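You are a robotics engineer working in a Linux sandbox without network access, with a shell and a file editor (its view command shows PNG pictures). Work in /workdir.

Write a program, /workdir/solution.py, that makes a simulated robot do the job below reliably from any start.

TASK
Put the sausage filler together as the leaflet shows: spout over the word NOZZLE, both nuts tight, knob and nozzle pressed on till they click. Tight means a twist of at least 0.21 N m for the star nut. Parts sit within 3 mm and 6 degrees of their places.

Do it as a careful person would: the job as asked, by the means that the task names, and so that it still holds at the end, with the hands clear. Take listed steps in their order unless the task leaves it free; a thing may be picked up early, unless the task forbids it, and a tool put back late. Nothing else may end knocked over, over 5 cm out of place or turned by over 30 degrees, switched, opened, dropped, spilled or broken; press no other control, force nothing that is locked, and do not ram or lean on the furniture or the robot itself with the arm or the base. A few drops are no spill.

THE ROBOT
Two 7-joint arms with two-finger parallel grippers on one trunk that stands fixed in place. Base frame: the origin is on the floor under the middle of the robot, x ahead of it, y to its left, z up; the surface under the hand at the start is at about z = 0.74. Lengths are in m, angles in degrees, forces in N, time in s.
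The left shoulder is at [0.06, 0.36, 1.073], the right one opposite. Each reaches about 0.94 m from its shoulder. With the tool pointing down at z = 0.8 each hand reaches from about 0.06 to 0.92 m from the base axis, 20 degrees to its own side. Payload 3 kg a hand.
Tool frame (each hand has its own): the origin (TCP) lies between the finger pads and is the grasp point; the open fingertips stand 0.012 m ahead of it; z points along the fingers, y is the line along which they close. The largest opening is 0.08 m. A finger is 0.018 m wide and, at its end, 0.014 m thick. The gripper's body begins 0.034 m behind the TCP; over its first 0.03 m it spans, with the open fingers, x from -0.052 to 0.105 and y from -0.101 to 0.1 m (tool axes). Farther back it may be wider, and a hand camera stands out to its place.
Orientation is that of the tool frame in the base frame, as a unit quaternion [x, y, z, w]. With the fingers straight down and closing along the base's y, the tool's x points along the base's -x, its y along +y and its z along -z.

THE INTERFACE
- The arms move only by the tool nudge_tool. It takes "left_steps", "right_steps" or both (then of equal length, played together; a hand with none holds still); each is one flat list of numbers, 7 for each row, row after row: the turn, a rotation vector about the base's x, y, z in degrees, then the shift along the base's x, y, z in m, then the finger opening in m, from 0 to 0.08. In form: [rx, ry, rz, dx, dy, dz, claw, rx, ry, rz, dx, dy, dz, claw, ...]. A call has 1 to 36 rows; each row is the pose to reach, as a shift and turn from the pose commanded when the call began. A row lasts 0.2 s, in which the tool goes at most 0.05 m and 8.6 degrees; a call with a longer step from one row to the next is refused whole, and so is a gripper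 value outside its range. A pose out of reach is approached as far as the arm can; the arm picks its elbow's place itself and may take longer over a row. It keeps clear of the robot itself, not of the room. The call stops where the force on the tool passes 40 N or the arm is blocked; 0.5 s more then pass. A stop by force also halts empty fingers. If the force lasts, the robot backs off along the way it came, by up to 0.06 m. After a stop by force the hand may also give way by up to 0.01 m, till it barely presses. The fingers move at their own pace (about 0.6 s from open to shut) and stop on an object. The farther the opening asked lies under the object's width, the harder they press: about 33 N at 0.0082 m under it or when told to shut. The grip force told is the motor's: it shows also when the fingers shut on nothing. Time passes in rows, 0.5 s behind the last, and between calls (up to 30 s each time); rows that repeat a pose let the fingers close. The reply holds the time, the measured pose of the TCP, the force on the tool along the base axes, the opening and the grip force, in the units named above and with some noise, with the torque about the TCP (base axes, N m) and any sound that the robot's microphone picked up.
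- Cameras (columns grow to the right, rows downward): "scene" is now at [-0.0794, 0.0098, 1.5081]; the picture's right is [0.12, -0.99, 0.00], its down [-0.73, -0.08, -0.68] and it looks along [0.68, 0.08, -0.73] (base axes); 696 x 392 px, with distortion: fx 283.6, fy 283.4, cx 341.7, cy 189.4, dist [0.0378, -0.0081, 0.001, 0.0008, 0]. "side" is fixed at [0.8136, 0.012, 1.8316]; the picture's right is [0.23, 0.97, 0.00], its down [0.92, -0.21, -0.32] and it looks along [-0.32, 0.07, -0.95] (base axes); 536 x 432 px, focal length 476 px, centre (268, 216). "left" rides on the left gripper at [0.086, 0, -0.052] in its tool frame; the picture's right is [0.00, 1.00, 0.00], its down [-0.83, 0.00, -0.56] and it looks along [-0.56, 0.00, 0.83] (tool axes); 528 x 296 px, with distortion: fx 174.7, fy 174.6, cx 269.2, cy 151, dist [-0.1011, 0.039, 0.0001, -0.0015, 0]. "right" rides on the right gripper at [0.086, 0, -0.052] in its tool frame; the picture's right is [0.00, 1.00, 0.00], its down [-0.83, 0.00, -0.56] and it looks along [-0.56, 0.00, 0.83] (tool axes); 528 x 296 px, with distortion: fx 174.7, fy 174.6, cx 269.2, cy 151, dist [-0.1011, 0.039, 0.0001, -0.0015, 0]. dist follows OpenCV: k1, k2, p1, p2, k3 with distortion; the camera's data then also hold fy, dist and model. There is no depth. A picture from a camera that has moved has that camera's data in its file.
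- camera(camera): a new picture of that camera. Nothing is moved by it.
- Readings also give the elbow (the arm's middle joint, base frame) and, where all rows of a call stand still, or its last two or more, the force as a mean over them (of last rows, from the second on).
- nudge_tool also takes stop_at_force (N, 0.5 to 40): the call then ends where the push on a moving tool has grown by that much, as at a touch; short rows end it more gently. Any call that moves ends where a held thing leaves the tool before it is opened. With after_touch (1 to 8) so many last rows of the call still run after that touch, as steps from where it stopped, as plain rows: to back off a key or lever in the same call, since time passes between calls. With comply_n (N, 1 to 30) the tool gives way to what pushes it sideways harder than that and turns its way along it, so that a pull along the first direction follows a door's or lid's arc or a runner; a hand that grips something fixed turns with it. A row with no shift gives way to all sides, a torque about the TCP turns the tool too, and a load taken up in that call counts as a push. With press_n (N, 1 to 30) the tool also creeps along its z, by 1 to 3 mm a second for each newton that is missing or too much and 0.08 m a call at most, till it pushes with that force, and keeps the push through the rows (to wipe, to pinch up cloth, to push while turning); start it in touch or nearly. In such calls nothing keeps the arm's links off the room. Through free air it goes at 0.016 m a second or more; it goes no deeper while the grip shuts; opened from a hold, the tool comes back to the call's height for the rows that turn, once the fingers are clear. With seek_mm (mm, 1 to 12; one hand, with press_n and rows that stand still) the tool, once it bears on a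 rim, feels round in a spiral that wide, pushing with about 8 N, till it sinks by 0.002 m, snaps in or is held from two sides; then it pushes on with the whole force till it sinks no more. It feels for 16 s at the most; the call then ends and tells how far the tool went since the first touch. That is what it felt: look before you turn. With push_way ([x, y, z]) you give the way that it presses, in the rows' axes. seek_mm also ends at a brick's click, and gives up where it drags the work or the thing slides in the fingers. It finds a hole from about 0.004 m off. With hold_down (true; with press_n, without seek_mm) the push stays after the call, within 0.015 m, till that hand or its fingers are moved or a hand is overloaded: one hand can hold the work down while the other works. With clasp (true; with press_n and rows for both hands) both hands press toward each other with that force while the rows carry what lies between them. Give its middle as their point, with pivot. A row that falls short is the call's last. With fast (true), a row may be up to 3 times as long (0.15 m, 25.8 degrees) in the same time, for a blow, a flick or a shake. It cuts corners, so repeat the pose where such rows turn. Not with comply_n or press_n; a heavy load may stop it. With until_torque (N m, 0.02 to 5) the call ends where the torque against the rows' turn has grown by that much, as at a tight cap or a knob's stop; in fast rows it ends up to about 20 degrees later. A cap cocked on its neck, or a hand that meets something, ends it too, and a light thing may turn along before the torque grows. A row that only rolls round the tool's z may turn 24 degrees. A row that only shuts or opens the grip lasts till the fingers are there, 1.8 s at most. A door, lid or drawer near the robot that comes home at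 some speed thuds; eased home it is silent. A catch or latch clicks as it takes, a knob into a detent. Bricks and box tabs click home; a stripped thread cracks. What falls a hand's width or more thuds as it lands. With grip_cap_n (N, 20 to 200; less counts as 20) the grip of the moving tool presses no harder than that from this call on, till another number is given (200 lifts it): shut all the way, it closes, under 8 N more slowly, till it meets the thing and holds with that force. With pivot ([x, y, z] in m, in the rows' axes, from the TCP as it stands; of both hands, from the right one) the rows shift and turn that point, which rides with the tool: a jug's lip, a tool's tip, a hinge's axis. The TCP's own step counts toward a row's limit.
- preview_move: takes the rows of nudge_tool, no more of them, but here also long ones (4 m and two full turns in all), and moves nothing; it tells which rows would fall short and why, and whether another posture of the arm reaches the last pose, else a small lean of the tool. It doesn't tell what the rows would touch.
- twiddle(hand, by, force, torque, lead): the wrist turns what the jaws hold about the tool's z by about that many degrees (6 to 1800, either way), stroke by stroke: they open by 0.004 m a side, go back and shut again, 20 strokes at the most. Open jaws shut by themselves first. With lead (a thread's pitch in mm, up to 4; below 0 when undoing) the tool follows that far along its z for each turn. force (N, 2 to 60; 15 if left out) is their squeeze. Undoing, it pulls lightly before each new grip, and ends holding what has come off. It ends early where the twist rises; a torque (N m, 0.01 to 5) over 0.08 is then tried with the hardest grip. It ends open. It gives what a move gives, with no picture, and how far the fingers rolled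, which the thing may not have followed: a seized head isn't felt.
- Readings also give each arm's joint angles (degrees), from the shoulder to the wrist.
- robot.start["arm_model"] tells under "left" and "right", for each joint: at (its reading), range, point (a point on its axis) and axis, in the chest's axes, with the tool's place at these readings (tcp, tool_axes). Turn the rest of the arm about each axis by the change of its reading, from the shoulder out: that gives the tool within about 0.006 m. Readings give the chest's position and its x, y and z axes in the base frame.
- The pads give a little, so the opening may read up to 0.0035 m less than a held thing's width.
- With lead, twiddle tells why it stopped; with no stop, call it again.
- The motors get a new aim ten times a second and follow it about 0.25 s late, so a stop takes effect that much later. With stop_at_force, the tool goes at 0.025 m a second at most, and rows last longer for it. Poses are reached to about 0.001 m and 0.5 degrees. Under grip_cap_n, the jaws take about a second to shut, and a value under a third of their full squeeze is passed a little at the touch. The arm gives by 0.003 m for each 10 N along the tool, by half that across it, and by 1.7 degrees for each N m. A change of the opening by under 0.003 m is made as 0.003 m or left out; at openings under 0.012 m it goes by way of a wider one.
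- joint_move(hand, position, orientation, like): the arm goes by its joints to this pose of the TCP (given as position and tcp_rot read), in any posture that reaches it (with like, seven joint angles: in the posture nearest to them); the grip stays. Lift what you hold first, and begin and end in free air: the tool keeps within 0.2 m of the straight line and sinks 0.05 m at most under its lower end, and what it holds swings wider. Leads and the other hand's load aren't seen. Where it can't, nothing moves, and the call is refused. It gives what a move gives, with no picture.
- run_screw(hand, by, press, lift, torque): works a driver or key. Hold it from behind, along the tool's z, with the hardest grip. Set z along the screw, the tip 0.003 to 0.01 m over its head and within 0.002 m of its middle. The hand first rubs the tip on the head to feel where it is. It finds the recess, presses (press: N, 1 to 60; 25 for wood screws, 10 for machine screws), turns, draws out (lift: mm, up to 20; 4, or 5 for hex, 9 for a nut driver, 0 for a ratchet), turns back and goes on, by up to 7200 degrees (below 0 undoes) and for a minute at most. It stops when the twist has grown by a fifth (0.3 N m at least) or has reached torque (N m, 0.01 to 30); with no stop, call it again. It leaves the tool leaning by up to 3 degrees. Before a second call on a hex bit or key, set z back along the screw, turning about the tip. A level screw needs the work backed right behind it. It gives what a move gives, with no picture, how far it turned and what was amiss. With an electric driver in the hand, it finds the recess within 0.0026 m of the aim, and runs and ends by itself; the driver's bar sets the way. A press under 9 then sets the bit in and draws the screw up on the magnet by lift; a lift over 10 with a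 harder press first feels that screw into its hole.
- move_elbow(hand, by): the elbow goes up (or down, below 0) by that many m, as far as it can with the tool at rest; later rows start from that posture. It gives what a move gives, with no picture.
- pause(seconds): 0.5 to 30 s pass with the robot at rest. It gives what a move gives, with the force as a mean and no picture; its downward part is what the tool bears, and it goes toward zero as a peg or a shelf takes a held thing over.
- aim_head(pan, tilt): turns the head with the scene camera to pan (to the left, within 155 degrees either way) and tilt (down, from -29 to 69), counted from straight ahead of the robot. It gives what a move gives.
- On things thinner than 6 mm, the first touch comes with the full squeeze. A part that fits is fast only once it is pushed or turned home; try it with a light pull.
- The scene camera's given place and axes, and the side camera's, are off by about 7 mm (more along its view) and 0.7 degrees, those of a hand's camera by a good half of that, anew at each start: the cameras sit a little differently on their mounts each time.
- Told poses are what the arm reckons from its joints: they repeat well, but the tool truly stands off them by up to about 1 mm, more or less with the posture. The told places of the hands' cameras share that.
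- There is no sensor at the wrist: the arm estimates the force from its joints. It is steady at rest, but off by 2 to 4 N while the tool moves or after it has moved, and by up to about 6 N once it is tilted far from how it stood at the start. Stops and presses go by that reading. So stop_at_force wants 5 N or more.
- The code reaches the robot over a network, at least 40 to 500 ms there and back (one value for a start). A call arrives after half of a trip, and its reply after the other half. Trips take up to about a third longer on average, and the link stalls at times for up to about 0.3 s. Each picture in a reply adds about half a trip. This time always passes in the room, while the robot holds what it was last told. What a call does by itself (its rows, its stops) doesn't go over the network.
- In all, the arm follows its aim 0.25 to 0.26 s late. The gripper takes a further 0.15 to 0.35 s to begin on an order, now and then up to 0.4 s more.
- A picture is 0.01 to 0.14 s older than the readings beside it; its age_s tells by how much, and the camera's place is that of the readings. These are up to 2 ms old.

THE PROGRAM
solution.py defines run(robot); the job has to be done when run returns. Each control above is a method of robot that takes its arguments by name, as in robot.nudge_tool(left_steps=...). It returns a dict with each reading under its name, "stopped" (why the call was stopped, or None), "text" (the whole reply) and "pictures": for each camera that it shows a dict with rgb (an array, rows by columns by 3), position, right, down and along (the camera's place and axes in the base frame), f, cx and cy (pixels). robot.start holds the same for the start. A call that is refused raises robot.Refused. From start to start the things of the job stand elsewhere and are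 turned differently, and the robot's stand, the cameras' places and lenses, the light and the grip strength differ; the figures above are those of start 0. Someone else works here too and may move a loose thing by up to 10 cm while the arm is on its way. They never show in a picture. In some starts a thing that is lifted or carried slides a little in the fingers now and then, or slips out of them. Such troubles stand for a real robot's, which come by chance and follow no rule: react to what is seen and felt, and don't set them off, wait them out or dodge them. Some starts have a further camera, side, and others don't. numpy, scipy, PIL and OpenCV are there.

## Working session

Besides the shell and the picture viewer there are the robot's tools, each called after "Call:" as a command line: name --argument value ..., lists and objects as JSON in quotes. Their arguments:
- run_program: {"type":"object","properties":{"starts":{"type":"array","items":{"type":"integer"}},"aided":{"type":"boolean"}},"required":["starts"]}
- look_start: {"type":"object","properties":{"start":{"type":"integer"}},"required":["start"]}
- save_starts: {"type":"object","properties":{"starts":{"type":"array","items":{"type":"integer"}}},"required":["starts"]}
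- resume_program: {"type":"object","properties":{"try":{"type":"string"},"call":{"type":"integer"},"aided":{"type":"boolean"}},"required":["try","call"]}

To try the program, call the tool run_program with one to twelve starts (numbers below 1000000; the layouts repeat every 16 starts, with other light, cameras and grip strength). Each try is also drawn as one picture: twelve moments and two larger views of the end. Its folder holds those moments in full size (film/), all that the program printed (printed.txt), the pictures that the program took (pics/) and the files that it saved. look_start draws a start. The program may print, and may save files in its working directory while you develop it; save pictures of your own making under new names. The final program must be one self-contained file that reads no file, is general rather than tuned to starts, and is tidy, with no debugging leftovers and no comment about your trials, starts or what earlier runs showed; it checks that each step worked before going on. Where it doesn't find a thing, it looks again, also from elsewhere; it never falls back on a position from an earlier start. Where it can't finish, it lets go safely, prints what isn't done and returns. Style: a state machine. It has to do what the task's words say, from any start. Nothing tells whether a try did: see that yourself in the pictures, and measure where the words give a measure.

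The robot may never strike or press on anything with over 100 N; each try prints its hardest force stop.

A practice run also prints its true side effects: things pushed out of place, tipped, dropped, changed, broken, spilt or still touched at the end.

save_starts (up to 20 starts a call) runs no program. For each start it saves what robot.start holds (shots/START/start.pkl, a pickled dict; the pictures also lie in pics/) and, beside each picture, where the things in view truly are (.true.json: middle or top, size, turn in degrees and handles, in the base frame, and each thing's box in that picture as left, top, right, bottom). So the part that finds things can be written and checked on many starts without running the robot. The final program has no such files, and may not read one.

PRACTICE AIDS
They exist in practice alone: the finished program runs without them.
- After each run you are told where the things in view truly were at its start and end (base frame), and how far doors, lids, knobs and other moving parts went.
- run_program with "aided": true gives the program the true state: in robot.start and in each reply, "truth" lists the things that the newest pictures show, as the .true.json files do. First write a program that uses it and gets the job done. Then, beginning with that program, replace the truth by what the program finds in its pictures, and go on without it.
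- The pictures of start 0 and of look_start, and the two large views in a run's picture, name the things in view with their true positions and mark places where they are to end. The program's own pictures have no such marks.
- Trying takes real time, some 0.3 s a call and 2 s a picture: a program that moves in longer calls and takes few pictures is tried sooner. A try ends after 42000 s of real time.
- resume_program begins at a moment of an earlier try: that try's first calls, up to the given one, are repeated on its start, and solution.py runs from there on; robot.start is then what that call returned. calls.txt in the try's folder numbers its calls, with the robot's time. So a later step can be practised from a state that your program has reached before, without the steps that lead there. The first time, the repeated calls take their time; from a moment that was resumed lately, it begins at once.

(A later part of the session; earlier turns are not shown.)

```bash
cd /workdir; cat src/40_arm.py src/45_plan.py
```

```text
# ---------------------------------------------------------------- arms

DOWN = np.diag([-1.0, 1.0, -1.0])
OPEN = 0.08
UPPER_ARM, FOREARM = 0.3266, 0.3928


def attitude(yaw=0.0, tilt=0.0):
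    """The tool's axes. At yaw 0 the camera is on the robot's side; a tilt of 34 makes it look straight down."""
    return turn(EZ, yaw) @ turn(EY, tilt) @ DOWN


def looking_at(target, rotation, distance):
    return pose(target - rotation @ apply(CAMERA, EZ * distance), rotation)


class Arm:
    """One arm with its gripper and camera. Its readings come from the rig's latest reply."""

    def __init__(self, rig, side):
        self.rig, self.side = rig, side
        self.sign = 1 if side == "left" else -1
        self.claw = OPEN
        self.mount = np.zeros(7)
        self.offset = np.zeros(3)
        chest = pose(rig.readings["chest position"], np.array(rig.readings["chest axes"]).T)
        self.shoulder = apply(chest, rig.readings["arm_model"][side]["point"][0])

    def reading(self, name):
        return self.rig.readings[f"{self.side}_{name}"]

    @property
    def pose(self):
        return pose(self.position, Rotation.from_quat(self.reading("tcp_rot")).as_matrix())

    @property
    def position(self):
        return self.reading("position") + self.offset

    @property
    def opening(self):
        return self.reading("width")

    @property
    def force(self):
        return np.array(self.reading("contact_force"), float)

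    def split(self, tool):
        """A pose's attitude as a lean from the vertical and a yaw, the yaw within the wrist's range."""
        lean = swing(-EZ, tool[:3, 2])
        middle = heading(tool[:3, 3] - self.shoulder) - 45.0 * self.sign
        return rotvec(lean), middle + wrap(heading(lean.T @ tool[:3, 1]) - 90 - middle)

    def wrist(self, tool):
        """With the elbow up: the wrist's frame (the tool's, x toward the forearm) and the forearm's (z toward the elbow)."""
        knuckle = centre = apply(tool, [0, 0, -0.21])
        for _ in range(3):
            span, way = np.linalg.norm(centre - self.shoulder), unit(centre - self.shoulder)
            along = (UPPER_ARM ** 2 - FOREARM ** 2 + span ** 2) / (2 * span)
            elbow = self.shoulder + way * along + unit(EZ - way * way[2]) * math.sqrt(max(UPPER_ARM ** 2 - along ** 2, 0))
            across = unit(np.cross(tool[:3, 2], elbow - knuckle))
            centre = knuckle + 0.088 * np.cross(across, tool[:3, 2])
        return (pose(tool[:3, 3], frame_of(across, tool[:3, 2])),
                pose(centre, frame_of(-across * self.sign, unit(elbow - centre))))

    def slack(self, tool):
        """How far the pose lies within the arm's reach, in m; a degree of the wrist's roll counts as a mm."""
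        wrist, forearm = self.wrist(tool)
        span = np.linalg.norm(forearm[:3, 3] - self.shoulder)
        roll = -heading(wrist[:3, :3].T @ tool[:3, 0])
        yaw = self.split(tool)[1] - heading(tool[:3, 3] - self.shoulder)
        spare = 160 - max(abs(wrap(roll + 45 * self.sign)), abs(yaw + 45 * self.sign))
        return min(UPPER_ARM + FOREARM - 0.015 - span, span - 0.2, spare * MM)

    def awkwardness(self, tool):
        """A cost for rolling the wrist far from its middle and for reaching over to the other arm's side."""
        roll = self.split(tool)[1] - heading(tool[:3, 3] - self.shoulder) + 25 * self.sign
        return (roll / 110) ** 2 + max(0.05 - self.sign * tool[1, 3], 0) * 5

    def boxes(self, tool, opening):
        """The fingers, the hand, the wrist and the forearm at this pose."""
        half = opening / 2 / MM
        fingers = [box(x0, x1, side * (half + y0), side * (half + y1), z0, z1)
                   for x0, x1, y0, y1, z0, z1 in FINGER_BOXES for side in (1, -1)]
        wrist, forearm = self.wrist(tool)
        return placed(tool, fingers + HAND_BOXES) + placed(wrist, WRIST_BOXES) + placed(forearm, FOREARM_BOXES)

    def line(self, start, end, step=0.04, spin=7.5):
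        """Poses from start to end, at most one row's way apart."""
        (lean0, yaw0), (lean1, yaw1) = self.split(start), self.split(end)
        sweep = math.hypot(math.degrees(np.linalg.norm(lean1 - lean0)), yaw1 - yaw0) * 1.1
        count = max(1, math.ceil(np.linalg.norm(end[:3, 3] - start[:3, 3]) / step), math.ceil(sweep / spin))
        return [pose(start[:3, 3] + (end[:3, 3] - start[:3, 3]) * s,
                     Rotation.from_rotvec(lean0 + (lean1 - lean0) * s).as_matrix() @ attitude(yaw0 + (yaw1 - yaw0) * s))
                for s in np.arange(1, count + 1) / count]

    def rows(self, poses):
        here = self.pose
        return {f"{self.side}_steps": [float(v) for t in poses for v in (
            *np.degrees(rotvec(t[:3, :3] @ here[:3, :3].T)), *(t[:3, 3] - here[:3, 3]), self.claw)]}

    def play(self, poses, **options):
        """Runs through the poses; tells why the arm stopped, or None."""
        while poses:
            here = self.pose
            far = [np.linalg.norm(rotvec(t[:3, :3] @ here[:3, :3].T)) > 2.6 for t in poses[:36]] + [True]
            count = far.index(True)
            stopped = self.rig.call("nudge_tool", **self.rows(poses[:count]), **options)["stopped"]
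            if stopped:
                return stopped
            poses = poses[count:]
        return None

    def path(self, targets, step=0.04, spin=7.5):
        poses = [self.pose]
        for target in targets:
            poses += self.line(poses[-1], target, step, spin)
        return poses[1:]

    def move(self, *targets, claw=None, step=0.04, spin=7.5, rest=1, **options):
        self.claw = self.claw if claw is None else float(np.clip(claw, 0, OPEN))
        poses = self.path(targets, step, spin)
        return self.play(poses + poses[-1:] * rest, **options)

    def shift(self, by, **options):
        return self.move(shifted(self.pose, by), **options)

    def grip(self, claw, **options):
        self.claw = float(np.clip(claw, 0, OPEN))
        self.play([self.pose] * 3, **options)

    def look(self):
        picture = self.rig.call("camera", camera=self.side)["pictures"][self.side]
        view = View(picture, self.mount, self.opening)
        self.offset = view.tool[:3, 3] - self.reading("position")
        return view


class Rig:
    """The robot's interface, with the latest readings and sounds."""

    def __init__(self, robot):
        self.robot = robot
        self.readings = dict(robot.start)
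        self.left, self.right = Arm(self, "left"), Arm(self, "right")
        self.arms = (self.left, self.right)

    def call(self, tool, **arguments):
        reply = getattr(self.robot, tool)(**arguments)
        self.readings.update(reply)
        return reply


# ---------------------------------------------------------------- steps and grips

# A part's seat on its base. Along its way in, counted back from the seat: where it is clear of everything,
# where it enters and where the hand lets go; and the push (N) that seats it.
Step = namedtuple("Step", "name kind base seat clear mouth short push")
STEPS = [
    Step("outlet head", "head", "stand", at_mm(0, 0, 16), 12 * MM, 4 * MM, 0, 8),
    Step("sealing ring", "ring", "head", at_mm(0, 0, 33.5), 14 * MM, 14 * MM, 12.5 * MM, 0),
    Step("barrel", "barrel", "head", at_mm(0, 0, 38.5), 9 * MM, 9 * MM, 0, 14),
    Step("plunger", "plunger", "barrel", at_mm(0, 0, 0), 105 * MM, 105 * MM, 0, 28),
    Step("cross bar", "bar", "stand", at_mm(0, 0, 159.5), 62 * MM, 29 * MM, 0, 0),
    Step("guide bush", "bush", "plunger", at_mm(0, 0, 107), 60 * MM, 60 * MM, 0, 22),
    Step("right star nut", "nut", "stand", at_mm(0, -ROD_Y, 171.5), 17 * MM, 17 * MM, 7.3 * MM, 0),
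    Step("left star nut", "nut", "stand", at_mm(0, ROD_Y, 171.5), 17 * MM, 17 * MM, 7.3 * MM, 0),
    Step("knob", "knob", "plunger", at_mm(0, 0, 154.3), 13 * MM, 13 * MM, 0, 28),
    Step("nozzle", "nozzle", "head", at_mm(-40, 0, 18.5, turn(EY, -90)), 16 * MM, 16 * MM, 0, 28),
]

# In mm: the height on the part's axis that the pads take, how far the TCP stays behind it,
# how far it lies aside along the closing line, and the part's width there.
Grip = namedtuple("Grip", "height back aside width")
GRIPS = {"head": Grip(43, 5, 32.5, 5), "ring": Grip(5, 9.5, 26.5, 7), "barrel": Grip(95, 3, 0, 60),
         "plunger": Grip(158, 2, 0, 10), "bar": Grip(8, 7, 0, 36), "bush": Grip(18, 9, 0, 28), "nut": Grip(15, 8, 0, 31),
         "knob": Grip(20.5, 2, 0, 43), "nozzle": Grip(19, 4, 0, 26)}
RIGHTING_GRIPS = {"head": [Grip(40, 0, 0, 69)], "plunger": [Grip(42, 0, 0, 10)], "bush": [Grip(15, 0, 0, 28)],
                  "nozzle": [GRIPS["nozzle"], Grip(58, 0, 0, 15)]}
BAR_OFF_CENTRE = 35.0
PLAY = 19 * MM
HOVER = 0.06
AMPLE = 4 * MM
NEVER = math.inf

Grasp = namedtuple("Grasp", "pose width cost")
Plan = namedtuple("Plan", "cost arm grasp direct room")


def grasp_of(grip, spin, lean=0.0, along=0.0):
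    """A grasp, with the tool's pose in the part's frame."""
    tool = spun(np.eye(4), spin) @ at_mm(along, grip.aside, grip.height, attitude(0, lean)) @ at_mm(0, 0, -grip.back)
    return Grasp(tool, grip.width * MM, 0.0)


def fitting_grasps(part):
    """The grasps with which the part can go straight into its seat."""
    grip = GRIPS[part.kind]
    if part.kind == "nozzle":
        return [grasp_of(grip, heading(part.pose[2, :3]), lean) for lean in (62, 65, 68)] if part.tilt > 60 else []
    if part.tilt > 25:
        return []
    if part.kind == "bar":
        return [grasp_of(grip, spin, lean, BAR_OFF_CENTRE) for spin in (90, -90) for lean in (0, 10)]
    spins = range(-90, 270, 36) if part.kind == "nut" else range(0, 360, 15)
    return [grasp_of(grip, spin, lean) for lean in ((0, 15, -15) if part.kind == "plunger" else (0,)) for spin in spins]


def relay_grasps(part):
    """The grasps with which the part can be stood up or laid down elsewhere."""
    if part.tilt < 25:
        grip = GRIPS[part.kind]._replace(height=78, width=14) if part.kind == "nozzle" else GRIPS[part.kind]
        if part.kind == "bar":
            return [grasp_of(grip, spin, 0, along) for spin in (90, -90) for along in (-25, 0, 25)]
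        spins = range(-90, 270, 36) if part.kind == "nut" else range(0, 360, 15)
        return [grasp_of(grip, spin, lean) for spin in spins for lean in ((0,) if grip.aside else (0, 20, -20))]
    grasps, up = [], part.pose[2, :3]
    for grip, back, spin, lean in itertools.product(RIGHTING_GRIPS.get(part.kind, [GRIPS[part.kind]]), (2, 5, 8), (0, 180),
                                                    (-15, 0, 15, 25, 31, 38, 45, 52)):
        grasp = grasp_of(grip._replace(back=back), heading(up) + spin, (lean - part.tilt) if spin else (part.tilt - lean))
        for skew in (0, -20, 20, -35, 35) if part.kind == "nozzle" and lean < 20 else (0,):
            grasps.append(Grasp(turned(grasp.pose, turn(up, skew), EZ * grip.height * MM),
                                grasp.width + abs(skew) * 0.4 * MM, back / 6 + abs(skew) / 10 + (grip.width < 20)))
    return grasps


def held_by(grasp):
    """The part's pose in the tool's frame once the pads have turned it square to them."""
    held = inverse(grasp.pose)
    return turned(held, swing(held[:3, 2], held[:3, 2] * (1, 0, 1)), np.zeros(3))


def aligned(kind, seat, held, rotation):
    """The tool's pose that has the held part at its seat, as near to the rotation as the part's symmetry allows."""
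    m = seat[:3, :3].T @ rotation @ held[:3, :3]
    spin = math.degrees(math.atan2(m[1, 0] - m[0, 1], m[0, 0] + m[1, 1]))
    if kind in ("head", "bar"):
        spin -= wrap(spin, PERIOD[kind])
    return spun(seat, spin) @ inverse(held)


def load_box(part, held):
    return held @ pose(part.shape.middle), (part.shape.high - part.shape.low) / 2


class Planner:
    """Chooses arms, grips and ways for handling one part, clear of everything else in the scene."""

    def __init__(self, scene, arms, part=None):
        self.scene, self.arms, self.part = scene, arms, part
        rests = [thing for thing in scene.fixtures if part and thing.kind == f"{part.kind} rests"]
        self.cloud = scene.cloud(part, *rests)
        self.known = {}

    def room(self, boxes):
        """How far the boxes stay from the things, and from the board and the table."""
        edges = wires(boxes)
        near = np.all((self.cloud > edges.min(0) - 0.05) & (self.cloud < edges.max(0) + 0.05), 1)
        return min(gap(self.cloud[near], boxes), gap(edges, self.scene.walls)), gap(edges, self.scene.floors)

    def strain(self, arm, tool, opening, lift=HOVER):
        """The cost of coming down to this pose: low with room and reach to spare, NEVER without."""
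        key = (arm.side, opening, lift, (np.round(tool, 4) + 0.0).tobytes())
            self.known[key] = NEVER
            slack = min(arm.slack(tool), arm.slack(raised(tool, lift)))
            if slack > 0:
                room, floor = self.room(arm.boxes(tool, opening))
                if min(room, floor) > 0.5 * MM:
                    room = min(room, self.room(arm.boxes(raised(tool, 0.03), opening))[0])
                if min(room, floor) > 0.5 * MM:
                    self.known[key] = (20 * MM / min(room + 2 * MM, 20 * MM) + 3 * MM / min(floor + MM, 4 * MM)
                                       + max(0.04 - slack, 0) / 0.015 + arm.awkwardness(tool))

    def pick_cost(self, arm, grasp):
        if gap(self.part.shape.cloud, placed(grasp.pose, HAND_BOXES)) < 2 * MM:
            return NEVER
        tool = self.part.pose @ grasp.pose
        return grasp.cost + angle(tool[:3, 2], -EZ) / 15 + self.strain(arm, tool, min(grasp.width + PLAY, OPEN))

    def seating(self, arm, step, held):
        """The cost and the tool's pose for bringing the part, held like this, into its seat."""
        if step.kind == "nut" and angle(held[:3, 2], -EZ) > 5:
            return NEVER, None
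        seat = self.scene.seat(step)
        seat = shifted(seat, seat[:3, 2] * step.short)
        yaws = [0] if step.kind == "nozzle" else range(0, 360, 15)
        tools = [aligned(step.kind, seat, held, self.scene.stand.pose[:3, :3] @ attitude(yaw)) for yaw in yaws]
        opening = GRIPS[step.kind].width * MM + PLAY * 0.6
        return min(((self.strain(arm, tool, opening, step.clear + 0.04), tool) for tool in tools), key=lambda found: found[0])

    def spots(self):
        """Places on the board that both arms reach and that have free room round them, the best first."""
        points = apply(self.scene.board, lattice((0.12, 0.02), (0.36, 0.02), (0, 1)))
        room = cKDTree(self.cloud[:, :2]).query(points[:, :2])[0]
        reach = [min(arm.slack(pose(point + EZ * 0.1, DOWN)) for arm in self.arms) for point in points]
        worth = (np.minimum(room, 0.08) + np.minimum(self.scene.within_board(points), 0.06) + np.clip(reach, -0.02, 0.03)
                 - 0.03 * np.linalg.norm(points - self.part.middle, axis=1))
        chosen = []
        for k in np.argsort(-worth):
            if room[k] > self.part.shape.high[0] + 0.015 and all(flat(points[k] - other) > 0.08 for other in chosen):
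                chosen.append(points[k])
        return chosen[:3]

    def put_down(self, arm, held, width, spots):
        """The cost and the tool's pose for setting the held part on the board: upright, or else lying toward the robot."""
        part, best = self.part, (NEVER, None)
        axis, lying = DOWN @ held[:3, 2], float(np.clip(part.tilt, 60, 95))
        for tilt, extra in [(95, 0)] if part.kind == "nozzle" else [(0, 0), (lying, 12)]:
            wanted = turn(EZ, heading(axis)) @ turn(EY, tilt) @ EZ
            full = angle(axis, wanted)
            for lean, (rank, spot), yaw in itertools.product(
                    sorted({min(full, most) for most in (62, 52, 45, 38, 31, 25)}, reverse=True), enumerate(spots), range(0, 360, 30)):
                if full - lean > (0.1 if part.shape.high[2] > 0.1 else 16):
                    continue
                rotation = turn(EZ, yaw) @ (turn(np.cross(axis, wanted), lean) @ DOWN if lean > 0.1 else DOWN)
                cost = extra + (full - lean) / 4 + lean / 20 + rank / 2 + (angle(rotation @ held[:3, 2], -EX) / 15 if tilt else 0)
                if cost + 1.7 < best[0]:
                    points = apply(pose(rotation=rotation) @ held, part.shape.cloud)
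                    tool = pose(spot - np.r_[(points.min(0) + points.max(0))[:2] / 2, points[:, 2].min()], rotation)
                    if self.room([load_box(part, tool @ held)])[0] > 8 * MM:
                        cost += self.strain(arm, tool, min(width + PLAY, OPEN))
                        best = min(best, (cost, tool), key=lambda found: found[0])
        return best

    def plan(self, step, direct):
        """The cheapest way to take the part up, either to fit it or to set it down better; None where there is none."""
        best = None
        spots = [] if direct else self.spots()
        grasps = fitting_grasps(self.part) if direct else relay_grasps(self.part)
        picks = [(self.pick_cost(arm, grasp), arm, grasp) for arm in self.arms for grasp in grasps]
        for cost, arm, grasp in sorted(picks, key=lambda pick: pick[0]):
            if cost + 2 >= (best.cost if best else NEVER):
                break
            held = held_by(grasp)
            cost += (self.seating(arm, step, held) if direct else self.put_down(arm, held, grasp.width, spots))[0]
            if cost < (best.cost if best else NEVER):
                room = self.room(arm.boxes(self.part.pose @ grasp.pose, min(grasp.width + PLAY, OPEN)))[0]
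                best = Plan(cost, arm, grasp, direct, room)
        return best

    def presses(self):
        """Arms and poses with which the shut fingertips can bear on the thick end of the lying part."""
        part, grip = self.part, GRIPS[self.part.kind]
        top = apply(part.pose, EZ * (grip.height - 6) * MM) + EZ * grip.width * MM / 2
        found = []
        for arm, side, skew, lean in itertools.product(self.arms, (90, -90), (0, 12, -12, 24, -24), (0, 7, -7, 14, -14, 21, -21)):
            tool = pose(top, attitude(heading(part.pose[:3, 2]) + side + skew, lean)) @ at_mm(0, 0, -FINGERTIP / MM)
            found.append((self.strain(arm, tool, 0.0) + abs(skew) / 12 + abs(lean) / 7, arm, tool))
        return [press for press in sorted(found, key=lambda press: press[0])[:6] if press[0] < NEVER]

    def drag(self):
        """The arm, its pose and the shift that draw a part lying too near a wall to where it can be gripped, or None."""
        part, best = self.part, (NEVER, None)
        body, things = apply(part.pose, part.shape.cloud), cKDTree(self.cloud)
        grasps = [grasp_of(GRIPS[part.kind], heading(part.pose[2, :3]) + spin, lean)
                  for spin, lean in ((0, part.tilt), (180, -part.tilt))]

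        def free(shift):
            points = body + shift
            return min(gap(points, self.scene.walls), things.query(points)[0].min(), gap(points + EZ * 6 * MM, self.scene.floors))

        least = min(free(np.zeros(3)), 3 * MM) - MM
        for (cost, arm, tool), end, aside in itertools.product(self.presses(), (0, 180), range(-35, 36, 5)):
            way = level(heading(part.pose[:3, 2]) + end + aside)
            for length in np.arange(0.02, 0.3, 0.02):
                total = cost + abs(aside) / 6 + length / 0.04
                if total >= best[0] or free(way * length) < least or self.strain(arm, shifted(tool, way * length), 0.0) == NEVER:
                    break
                if any(self.strain(hand, shifted(part.pose, way * (length - 0.015)) @ grasp.pose, grasp.width + PLAY) < 6
                       for hand in self.arms for grasp in grasps):
                    best = (total, (arm, tool, way * length))
        return best[1]

    def route(self, arm, goal, load=()):
        """Waypoints to the goal: up, across as low as there is room, and down. None where there is no such way."""
        start, best = arm.pose, (8 * MM, None)
        low = max(start[2, 3], goal[2, 3])
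        for height in np.arange(low, max(low, 1.2) + 0.01, 0.015):
            over = [raised(t, height - t[2, 3]) for t in (start, goal)]
            room = 0.05
            for tool in over[:1] + arm.line(*over, 0.03, 12):
                if room > best[0]:
                    room = min(room, *self.room(arm.boxes(tool, max(arm.claw, arm.opening)) + placed(tool, load)))
                    room = room if arm.slack(tool) > min(arm.slack(start), 0) - 2 * MM else 0.0
            if room > best[0]:
                best = (room, over + [goal])
            if room > 0.025:
                break
        return best[1]
```

```bash
cd /workdir; cat exp/common.py; cat dev.py; ls exp runs
```

```text
def mm(v): return np.round(np.asarray(v)*1e3,1)
def show(p): return f"{mm(p[:3,3])} lean{np.round(np.degrees(p[:2,2]),1)} yaw{heading(p[:3,0]):.1f}"
def showh(h): return f"{mm(h[:3,3])} ax{np.round(h[:3,2],3)}"
def survey(rig):
    _,st=rough_stand([View(rig.robot.start['pictures'][c]) for c in('scene','left','right')],0.766); S=st[:3,3]+[0,0,0.008]
    for A in rig.arms: park(A)
    G=[]
    for A in rig.arms:
        g=A.sign; G.append([])
        for (x,y),yaw,tilt,d,w in [((-0.04,0.34),0,20,0.33,0.08),((0.02,0.36),45,15,0.33,0.05),((-0.08,0.28),-70,15,0.33,0.02),((0.02,0.08),-50,20,0.33,0.065),((-0.12,0.08),0,25,0.31,0.035),((0.0,0.12),0,0,0.37,0.08)]:
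            A.move(looking_at(S+[x,g*y,0],attitude(g*yaw,tilt),d),claw=w,rest=2); G[-1].append(A.look())
        park(A)
    M=[rough_mount(g[:3]) for g in G]
    for g,m in zip(G,M):
        for v in g: v.remount(m)
    vs=[g[i] for g in G for i in (3,4)]
    _,st=rough_stand(vs,0.766)
    st=search(SHAPES['stand'],st,vs,lattice((6*MM,2*MM),(6*MM,2*MM),(12*MM,3*MM)),(-4,-2,0,2,4))
    M,st=calibrate(G,M,st)
    for A,m in zip(rig.arms,M): A.mount=m
    note('stand',show(st)); return st,G[0]+G[1]
def park(A): A.move(pose([*A.position[:2],max(A.position[2],1.05)],A.pose[:3,:3]),pose([0.35,A.sign*0.5,1.1],attitude()))
def seed(rig,name,k=0):
    t=[t for t in rig.robot.start['truth'] if t['name'].endswith(name)][k]; c=np.array(t['centre'])
    if name=='head': return pose(c+[0.0105,0,-0.0235])
    R=turn(EZ,t['yaw'])@turn(EY,t['tilt'])
    if name=='bar': R=turn(EZ,t['yaw']+90)
    if name=='nut': R=turn(EZ,t['yaw']-18)
    return pose(c-R@[0,0,t['size'][2]/2],R)
def precise(A,t):
    s=A.move(t,step=0.02,rest=2)
    if not s and np.linalg.norm(A.position-t[:3,3])>0.0003: s=A.move(t,rest=2)
    return s
def pick(rig,A,name,guess,grasp,claw,views,back=0.06,free=(0.1,0.1,5)):
    sh=SHAPES[name]; TAG[0]='pick '+name
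    guess=fit(sh,guess,views,leeway([.002,.002,.0007],free)); t=grasp(guess)
    A.move(pose([*A.position[:2],1.03],A.pose[:3,:3]),pose([*t[:2,3],1.03],t[:3,:3]),shifted(t,[0,0,back]),claw=0.08,rest=2); v=A.look()
    p=fit(sh,guess,[v],leeway([.002,.002,.0004],free)); note(name,'far',show(guess),'near',show(p),agreement(sh,p,[v])); t=grasp(p)
    A.move(shifted(t,[0,0,0.025]),claw=claw,rest=2); precise(A,t); A.grip(0.0)
    h=inverse(A.pose)@p; rig.call('pause',seconds=0.5,) ; A.shift([0,0,0.04],step=0.015,rest=2)
    return held(A,name,h)
def held(A,name,h):
    v=A.look(); sh=SHAPES[name]; TAG[0]='held '+name
    p=fit(sh,v.tool@h,[v],leeway([.002,.001,.001],[1,2,3],v.tool[:3,:3]),pivot=inverse(h)[:3,3]); h2=inverse(v.tool)@p
    note(name,'held',showh(h),'->',showh(h2),agreement(sh,p,[v])); LOG[-1]['items']=[(name,p)]; return h2
def over(A,t,z):
    A.move(pose([*A.position[:2],z],A.pose[:3,:3]),pose([*t[:2,3],z],t[:3,:3]))
def refit(A,name,guess,others):
    v=A.look(); sh=SHAPES[name]; p=fit(sh,guess,[v],leeway([.002,.002,.0005],[0.1,0.1,1]),[(SHAPES[n],q) for n,q in others]); note(name,'seen',show(guess),'->',show(p),agreement(sh,p,[v],[(SHAPES[n],q) for n,q in others])); LOG[-1]['items']=[(name,p)]+others; return p
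def lower(A,t,extra=0.003,force=8):
    s=A.move(shifted(t,[0,0,-extra]),step=0.004,stop_at_force=force,rest=0); note('lowered: left',mm(A.position-t[:3,3]),s); return s
def tr(rig,name):
    rig.call('camera',camera='scene'); note('TRUTH',[(t['centre'],t['yaw'],t['tilt']) for t in truth(rig,name)])
import glob,pickle,sys,time,json
exec(''.join(open(f).read() for f in sorted(glob.glob('/workdir/src/[0-9]*.py'))))
np.set_printoptions(precision=4, suppress=True, linewidth=170)
def toolpose(r,side): return pose(r[side+'_position'],Rotation.from_quat(r[side+'_tcp_rot']).as_matrix())
def mnt(x): return pose(x[:3],Rotation.from_rotvec(x[3:]).as_matrix())
def overlay(view,items,s=4,pad=12,others=(),box=None,gamma=0.7):
    pts=[]
    for k,(sh,pl) in enumerate(items):
        p,uv,n,rim=outline_in(view,sh,pl,list(others)+[x for j,x in enumerate(items) if j!=k],500); pts.append(uv)
    al=np.vstack(pts) if pts else np.zeros((0,2))
    if box is None:
        if len(al)==0: return np.zeros((20,20,3),np.uint8)
        box=np.r_[np.maximum(al.min(0)-pad,0),np.minimum(al.max(0)+pad,view.size)].astype(int)
    x0,y0,x1,y1=box
    if s is None or s>20: s=min((s or 400)/max(x1-x0,y1-y0),8)
    im=(255*(view.rgb[y0:y1,x0:x1,::-1]/255.)**gamma).astype(np.uint8)
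    im=cv2.resize(im,None,fx=s,fy=s,interpolation=cv2.INTER_CUBIC)
    for u in al:
        q=np.round((u-[x0,y0]+0.5)*s-0.5).astype(int); cv2.rectangle(im,tuple(q),tuple(q+(1 if s>2.5 else 0)),(0,255,0),-1)
    return im[::-1,::-1].copy() if view.tool is not None else im
def sheet(ims,path,width=1600):
    rows=[];cur=[]
    for im in ims:
        if cur and sum(i.shape[1] for i in cur)+im.shape[1]>width: rows.append(cur);cur=[]
        cur.append(im)
    rows.append(cur); out=[]
    W=max(sum(i.shape[1] for i in r) for r in rows)
    for r in rows:
        h=max(i.shape[0] for i in r); a=np.hstack([cv2.copyMakeBorder(i,0,h-i.shape[0],0,0,0) for i in r]); out.append(cv2.copyMakeBorder(a,0,2,0,W-a.shape[1],0))
    cv2.imwrite(path,np.vstack(out))
def refine_profile(shape,obs,reach=2.0,sd=1.0):
    """obs: list of (view,pose,others). prints LS corrections of the profile vertices"""
    offs=np.cumsum([0]+[2*len(l.profile) for l in shape.lathes]); n=offs[-1]; H=np.eye(n)/sd**2; g=np.zeros(n); 
    for v,pl,others in obs:
        P,uv,nr,rim=outline_in(v,shape,pl,others,1500)
        if len(P)==0: continue
        m,tr=v.match(uv,nr,reach); w=tr/(1+(m/(0.5*reach))**2)*0.3
        slope=np.stack([np.sum((v.project(P+1e-4*e)-uv)*nr,1) for e in np.eye(3)],1)*1e4*MM
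        loc=apply(inverse(pl),P)
        for p,sl,mm,ww in zip(loc,slope@pl[:3,:3],m,w):
            best=None
            for li,l in enumerate(shape.lathes):
                q=apply(l.back,p); sc=l.scale[int((math.atan2(q[1],q[0])+np.pi)*360/np.pi)] if not l.round else 1
                rz_=np.array([flat(q)/sc,q[2]]); a=l.profile; b=np.roll(a,-1,0)
                s=np.clip(np.sum((rz_-a)*(b-a),1)/np.maximum(np.sum((b-a)**2,1),1e-12),0,1); d=np.linalg.norm(a+(b-a)*s[:,None]-rz_,axis=1); i=d.argmin()
                if best is None or d[i]<best[0]: best=(d[i],li,i,s[i],l.frame[:3,:3]@unit([q[0],q[1],0])*(1 if l.round else min(sc,1)),l.frame[:3,2])
            _,li,i,s,er,ez=best; J=np.zeros(n); k=len(shape.lathes[li].profile)
            for j,ws in ((i,1-s),((i+1)%k,s)): J[offs[li]+2*j]+=ws*sl@er; J[offs[li]+2*j+1]+=ws*sl@ez
            H+=ww*np.outer(J,J); g+=ww*J*mm
    d=np.linalg.solve(H,g); s=np.sqrt(np.diag(np.linalg.inv(H)))
    for li,l in enumerate(shape.lathes):
        dd=d[offs[li]:offs[li+1]].reshape(-1,2); ss=s[offs[li]:offs[li+1]].reshape(-1,2)
        print('   ',' '.join(f"({p[0]+e[0]:.1f}{'?' if q[0]>0.6*sd else ''},{p[1]+e[1]:.1f}{'?' if q[1]>0.6*sd else ''})" for p,e,q in zip(l.profile/MM,dd,ss)))
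def load(run): return pickle.load(open(glob.glob(f'/workdir/runs/{run}*/log.pkl')[0],'rb'))
def V(e): return View(e['pic'],e['mount'],e['opening'])
def truths(k):
    T={}
    out=[]
    for f in sorted(glob.glob(f'/workdir/shots/{k}/pics/*.true.json')):
        for t in json.load(open(f))['things']:
            key=(t['name'],tuple(t['centre']))
            if key not in T: T[key]=1; out.append(t)
    return out
def surveys(k):
    M,st=pickle.load(open('/workdir/tmp/surveys.pkl','rb'))[k]
    L=pickle.load(open(f'/workdir/runs/{"005" if k<8 else "012"}_start{k}/log.pkl','rb'))
    return [View(l['pic'],M[int(l['side']=='right')],l['opening']) for l in L if l['side']!='scene'],st
def ortho(vs,S,z=0.76,cell=0.002,xr=(0.25,-0.35),yr=(0.62,-0.62)):
    import warnings; warnings.simplefilter('ignore')
    x,y=np.meshgrid(np.arange(*xr,-cell),np.arange(*yr,-cell),indexing='ij'); P=np.dstack([x+S[0],y+S[1],0*x+z]); st=[]
    for v in vs:
        c=sample(v.rgb.astype(np.float32),v.project(P)); ok=v.sees(P.reshape(-1,3)).reshape(x.shape)&(np.linalg.norm(P-v.eye,axis=2)<0.5); c[~ok]=np.nan; st.append(c)
    return (255*(np.nan_to_num(np.nanmedian(st,0))/255)**0.8).astype(np.uint8)[...,::-1]
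def setting(k):
    vs,st=surveys(k); T=truths(k); b=[t for t in T if 'chopping' in t['name']][0]; B=pose([*b['centre'][:2],st[2,3]])
    pts=apply(B,lattice((0.14,0.02),(0.4,0.02),(0,1)))
    for g in (vs[:6],vs[6:]):
        grey=np.median(np.vstack([v.tones(pts[v.sees(pts)]) for v in g]),0)
        for v in g: v.grey=grey.astype(np.float32)
    sc=Scene(B,pickle.load(open("/workdir/tmp/boards.pkl","rb"))[k][1],st)
    return vs,st,B,sc,pickle.load(open('/workdir/tmp/trueposes.pkl','rb'))[k]
class FakeRobot:
    def __init__(s,k): s.start=pickle.load(open(f'/workdir/shots/{k}/start.pkl','rb'))
def true_scene(k):
    _,st=pickle.load(open('/workdir/tmp/surveys.pkl','rb'))[k]; B,Lf=pickle.load(open('/workdir/tmp/boards.pkl','rb'))[k]
    sc=Scene(B,Lf,st)
    for kind,p,a in pickle.load(open('/workdir/tmp/trueposes.pkl','rb'))[k]:
        if angle(p[:3,2],EZ)<4: p=turned(p,swing(p[:3,2],EZ),p[:3,3]); p[2,3]=B[2,3]+{'ring':0.008,'bar':0.014}.get(kind,0)
        if kind=='barrel' and angle(p[:3,2],EZ)>60 and p[0,2]>0.5: p=p@at_mm(0,0,105,turn(EX,180))
        sc.loose.append(Thing(kind,p))
        if kind in('ring','bar'): sc.fixtures.append(Thing(kind+' rests',pose([*p[:2,3],B[2,3]])))
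    sc.fixtures.append(Thing('holder',st@at_mm(-150,-200)))
    return sc,Rig(FakeRobot(k))
exp:
common.py
m1.py
m2.py
m3.py
m4.py
m5.py
probe.py
s2.py
survey.py

runs:
002_start0
003_start0
004_start0
005_start0
005_start1
005_start2
005_start3
005_start4
005_start5
005_start6
005_start7
006_start0
007_start0
008_start0
009_start0
010_start0
011_start0
012_start10
012_start11
012_start12
012_start13
012_start14
012_start15
012_start8
012_start9
```

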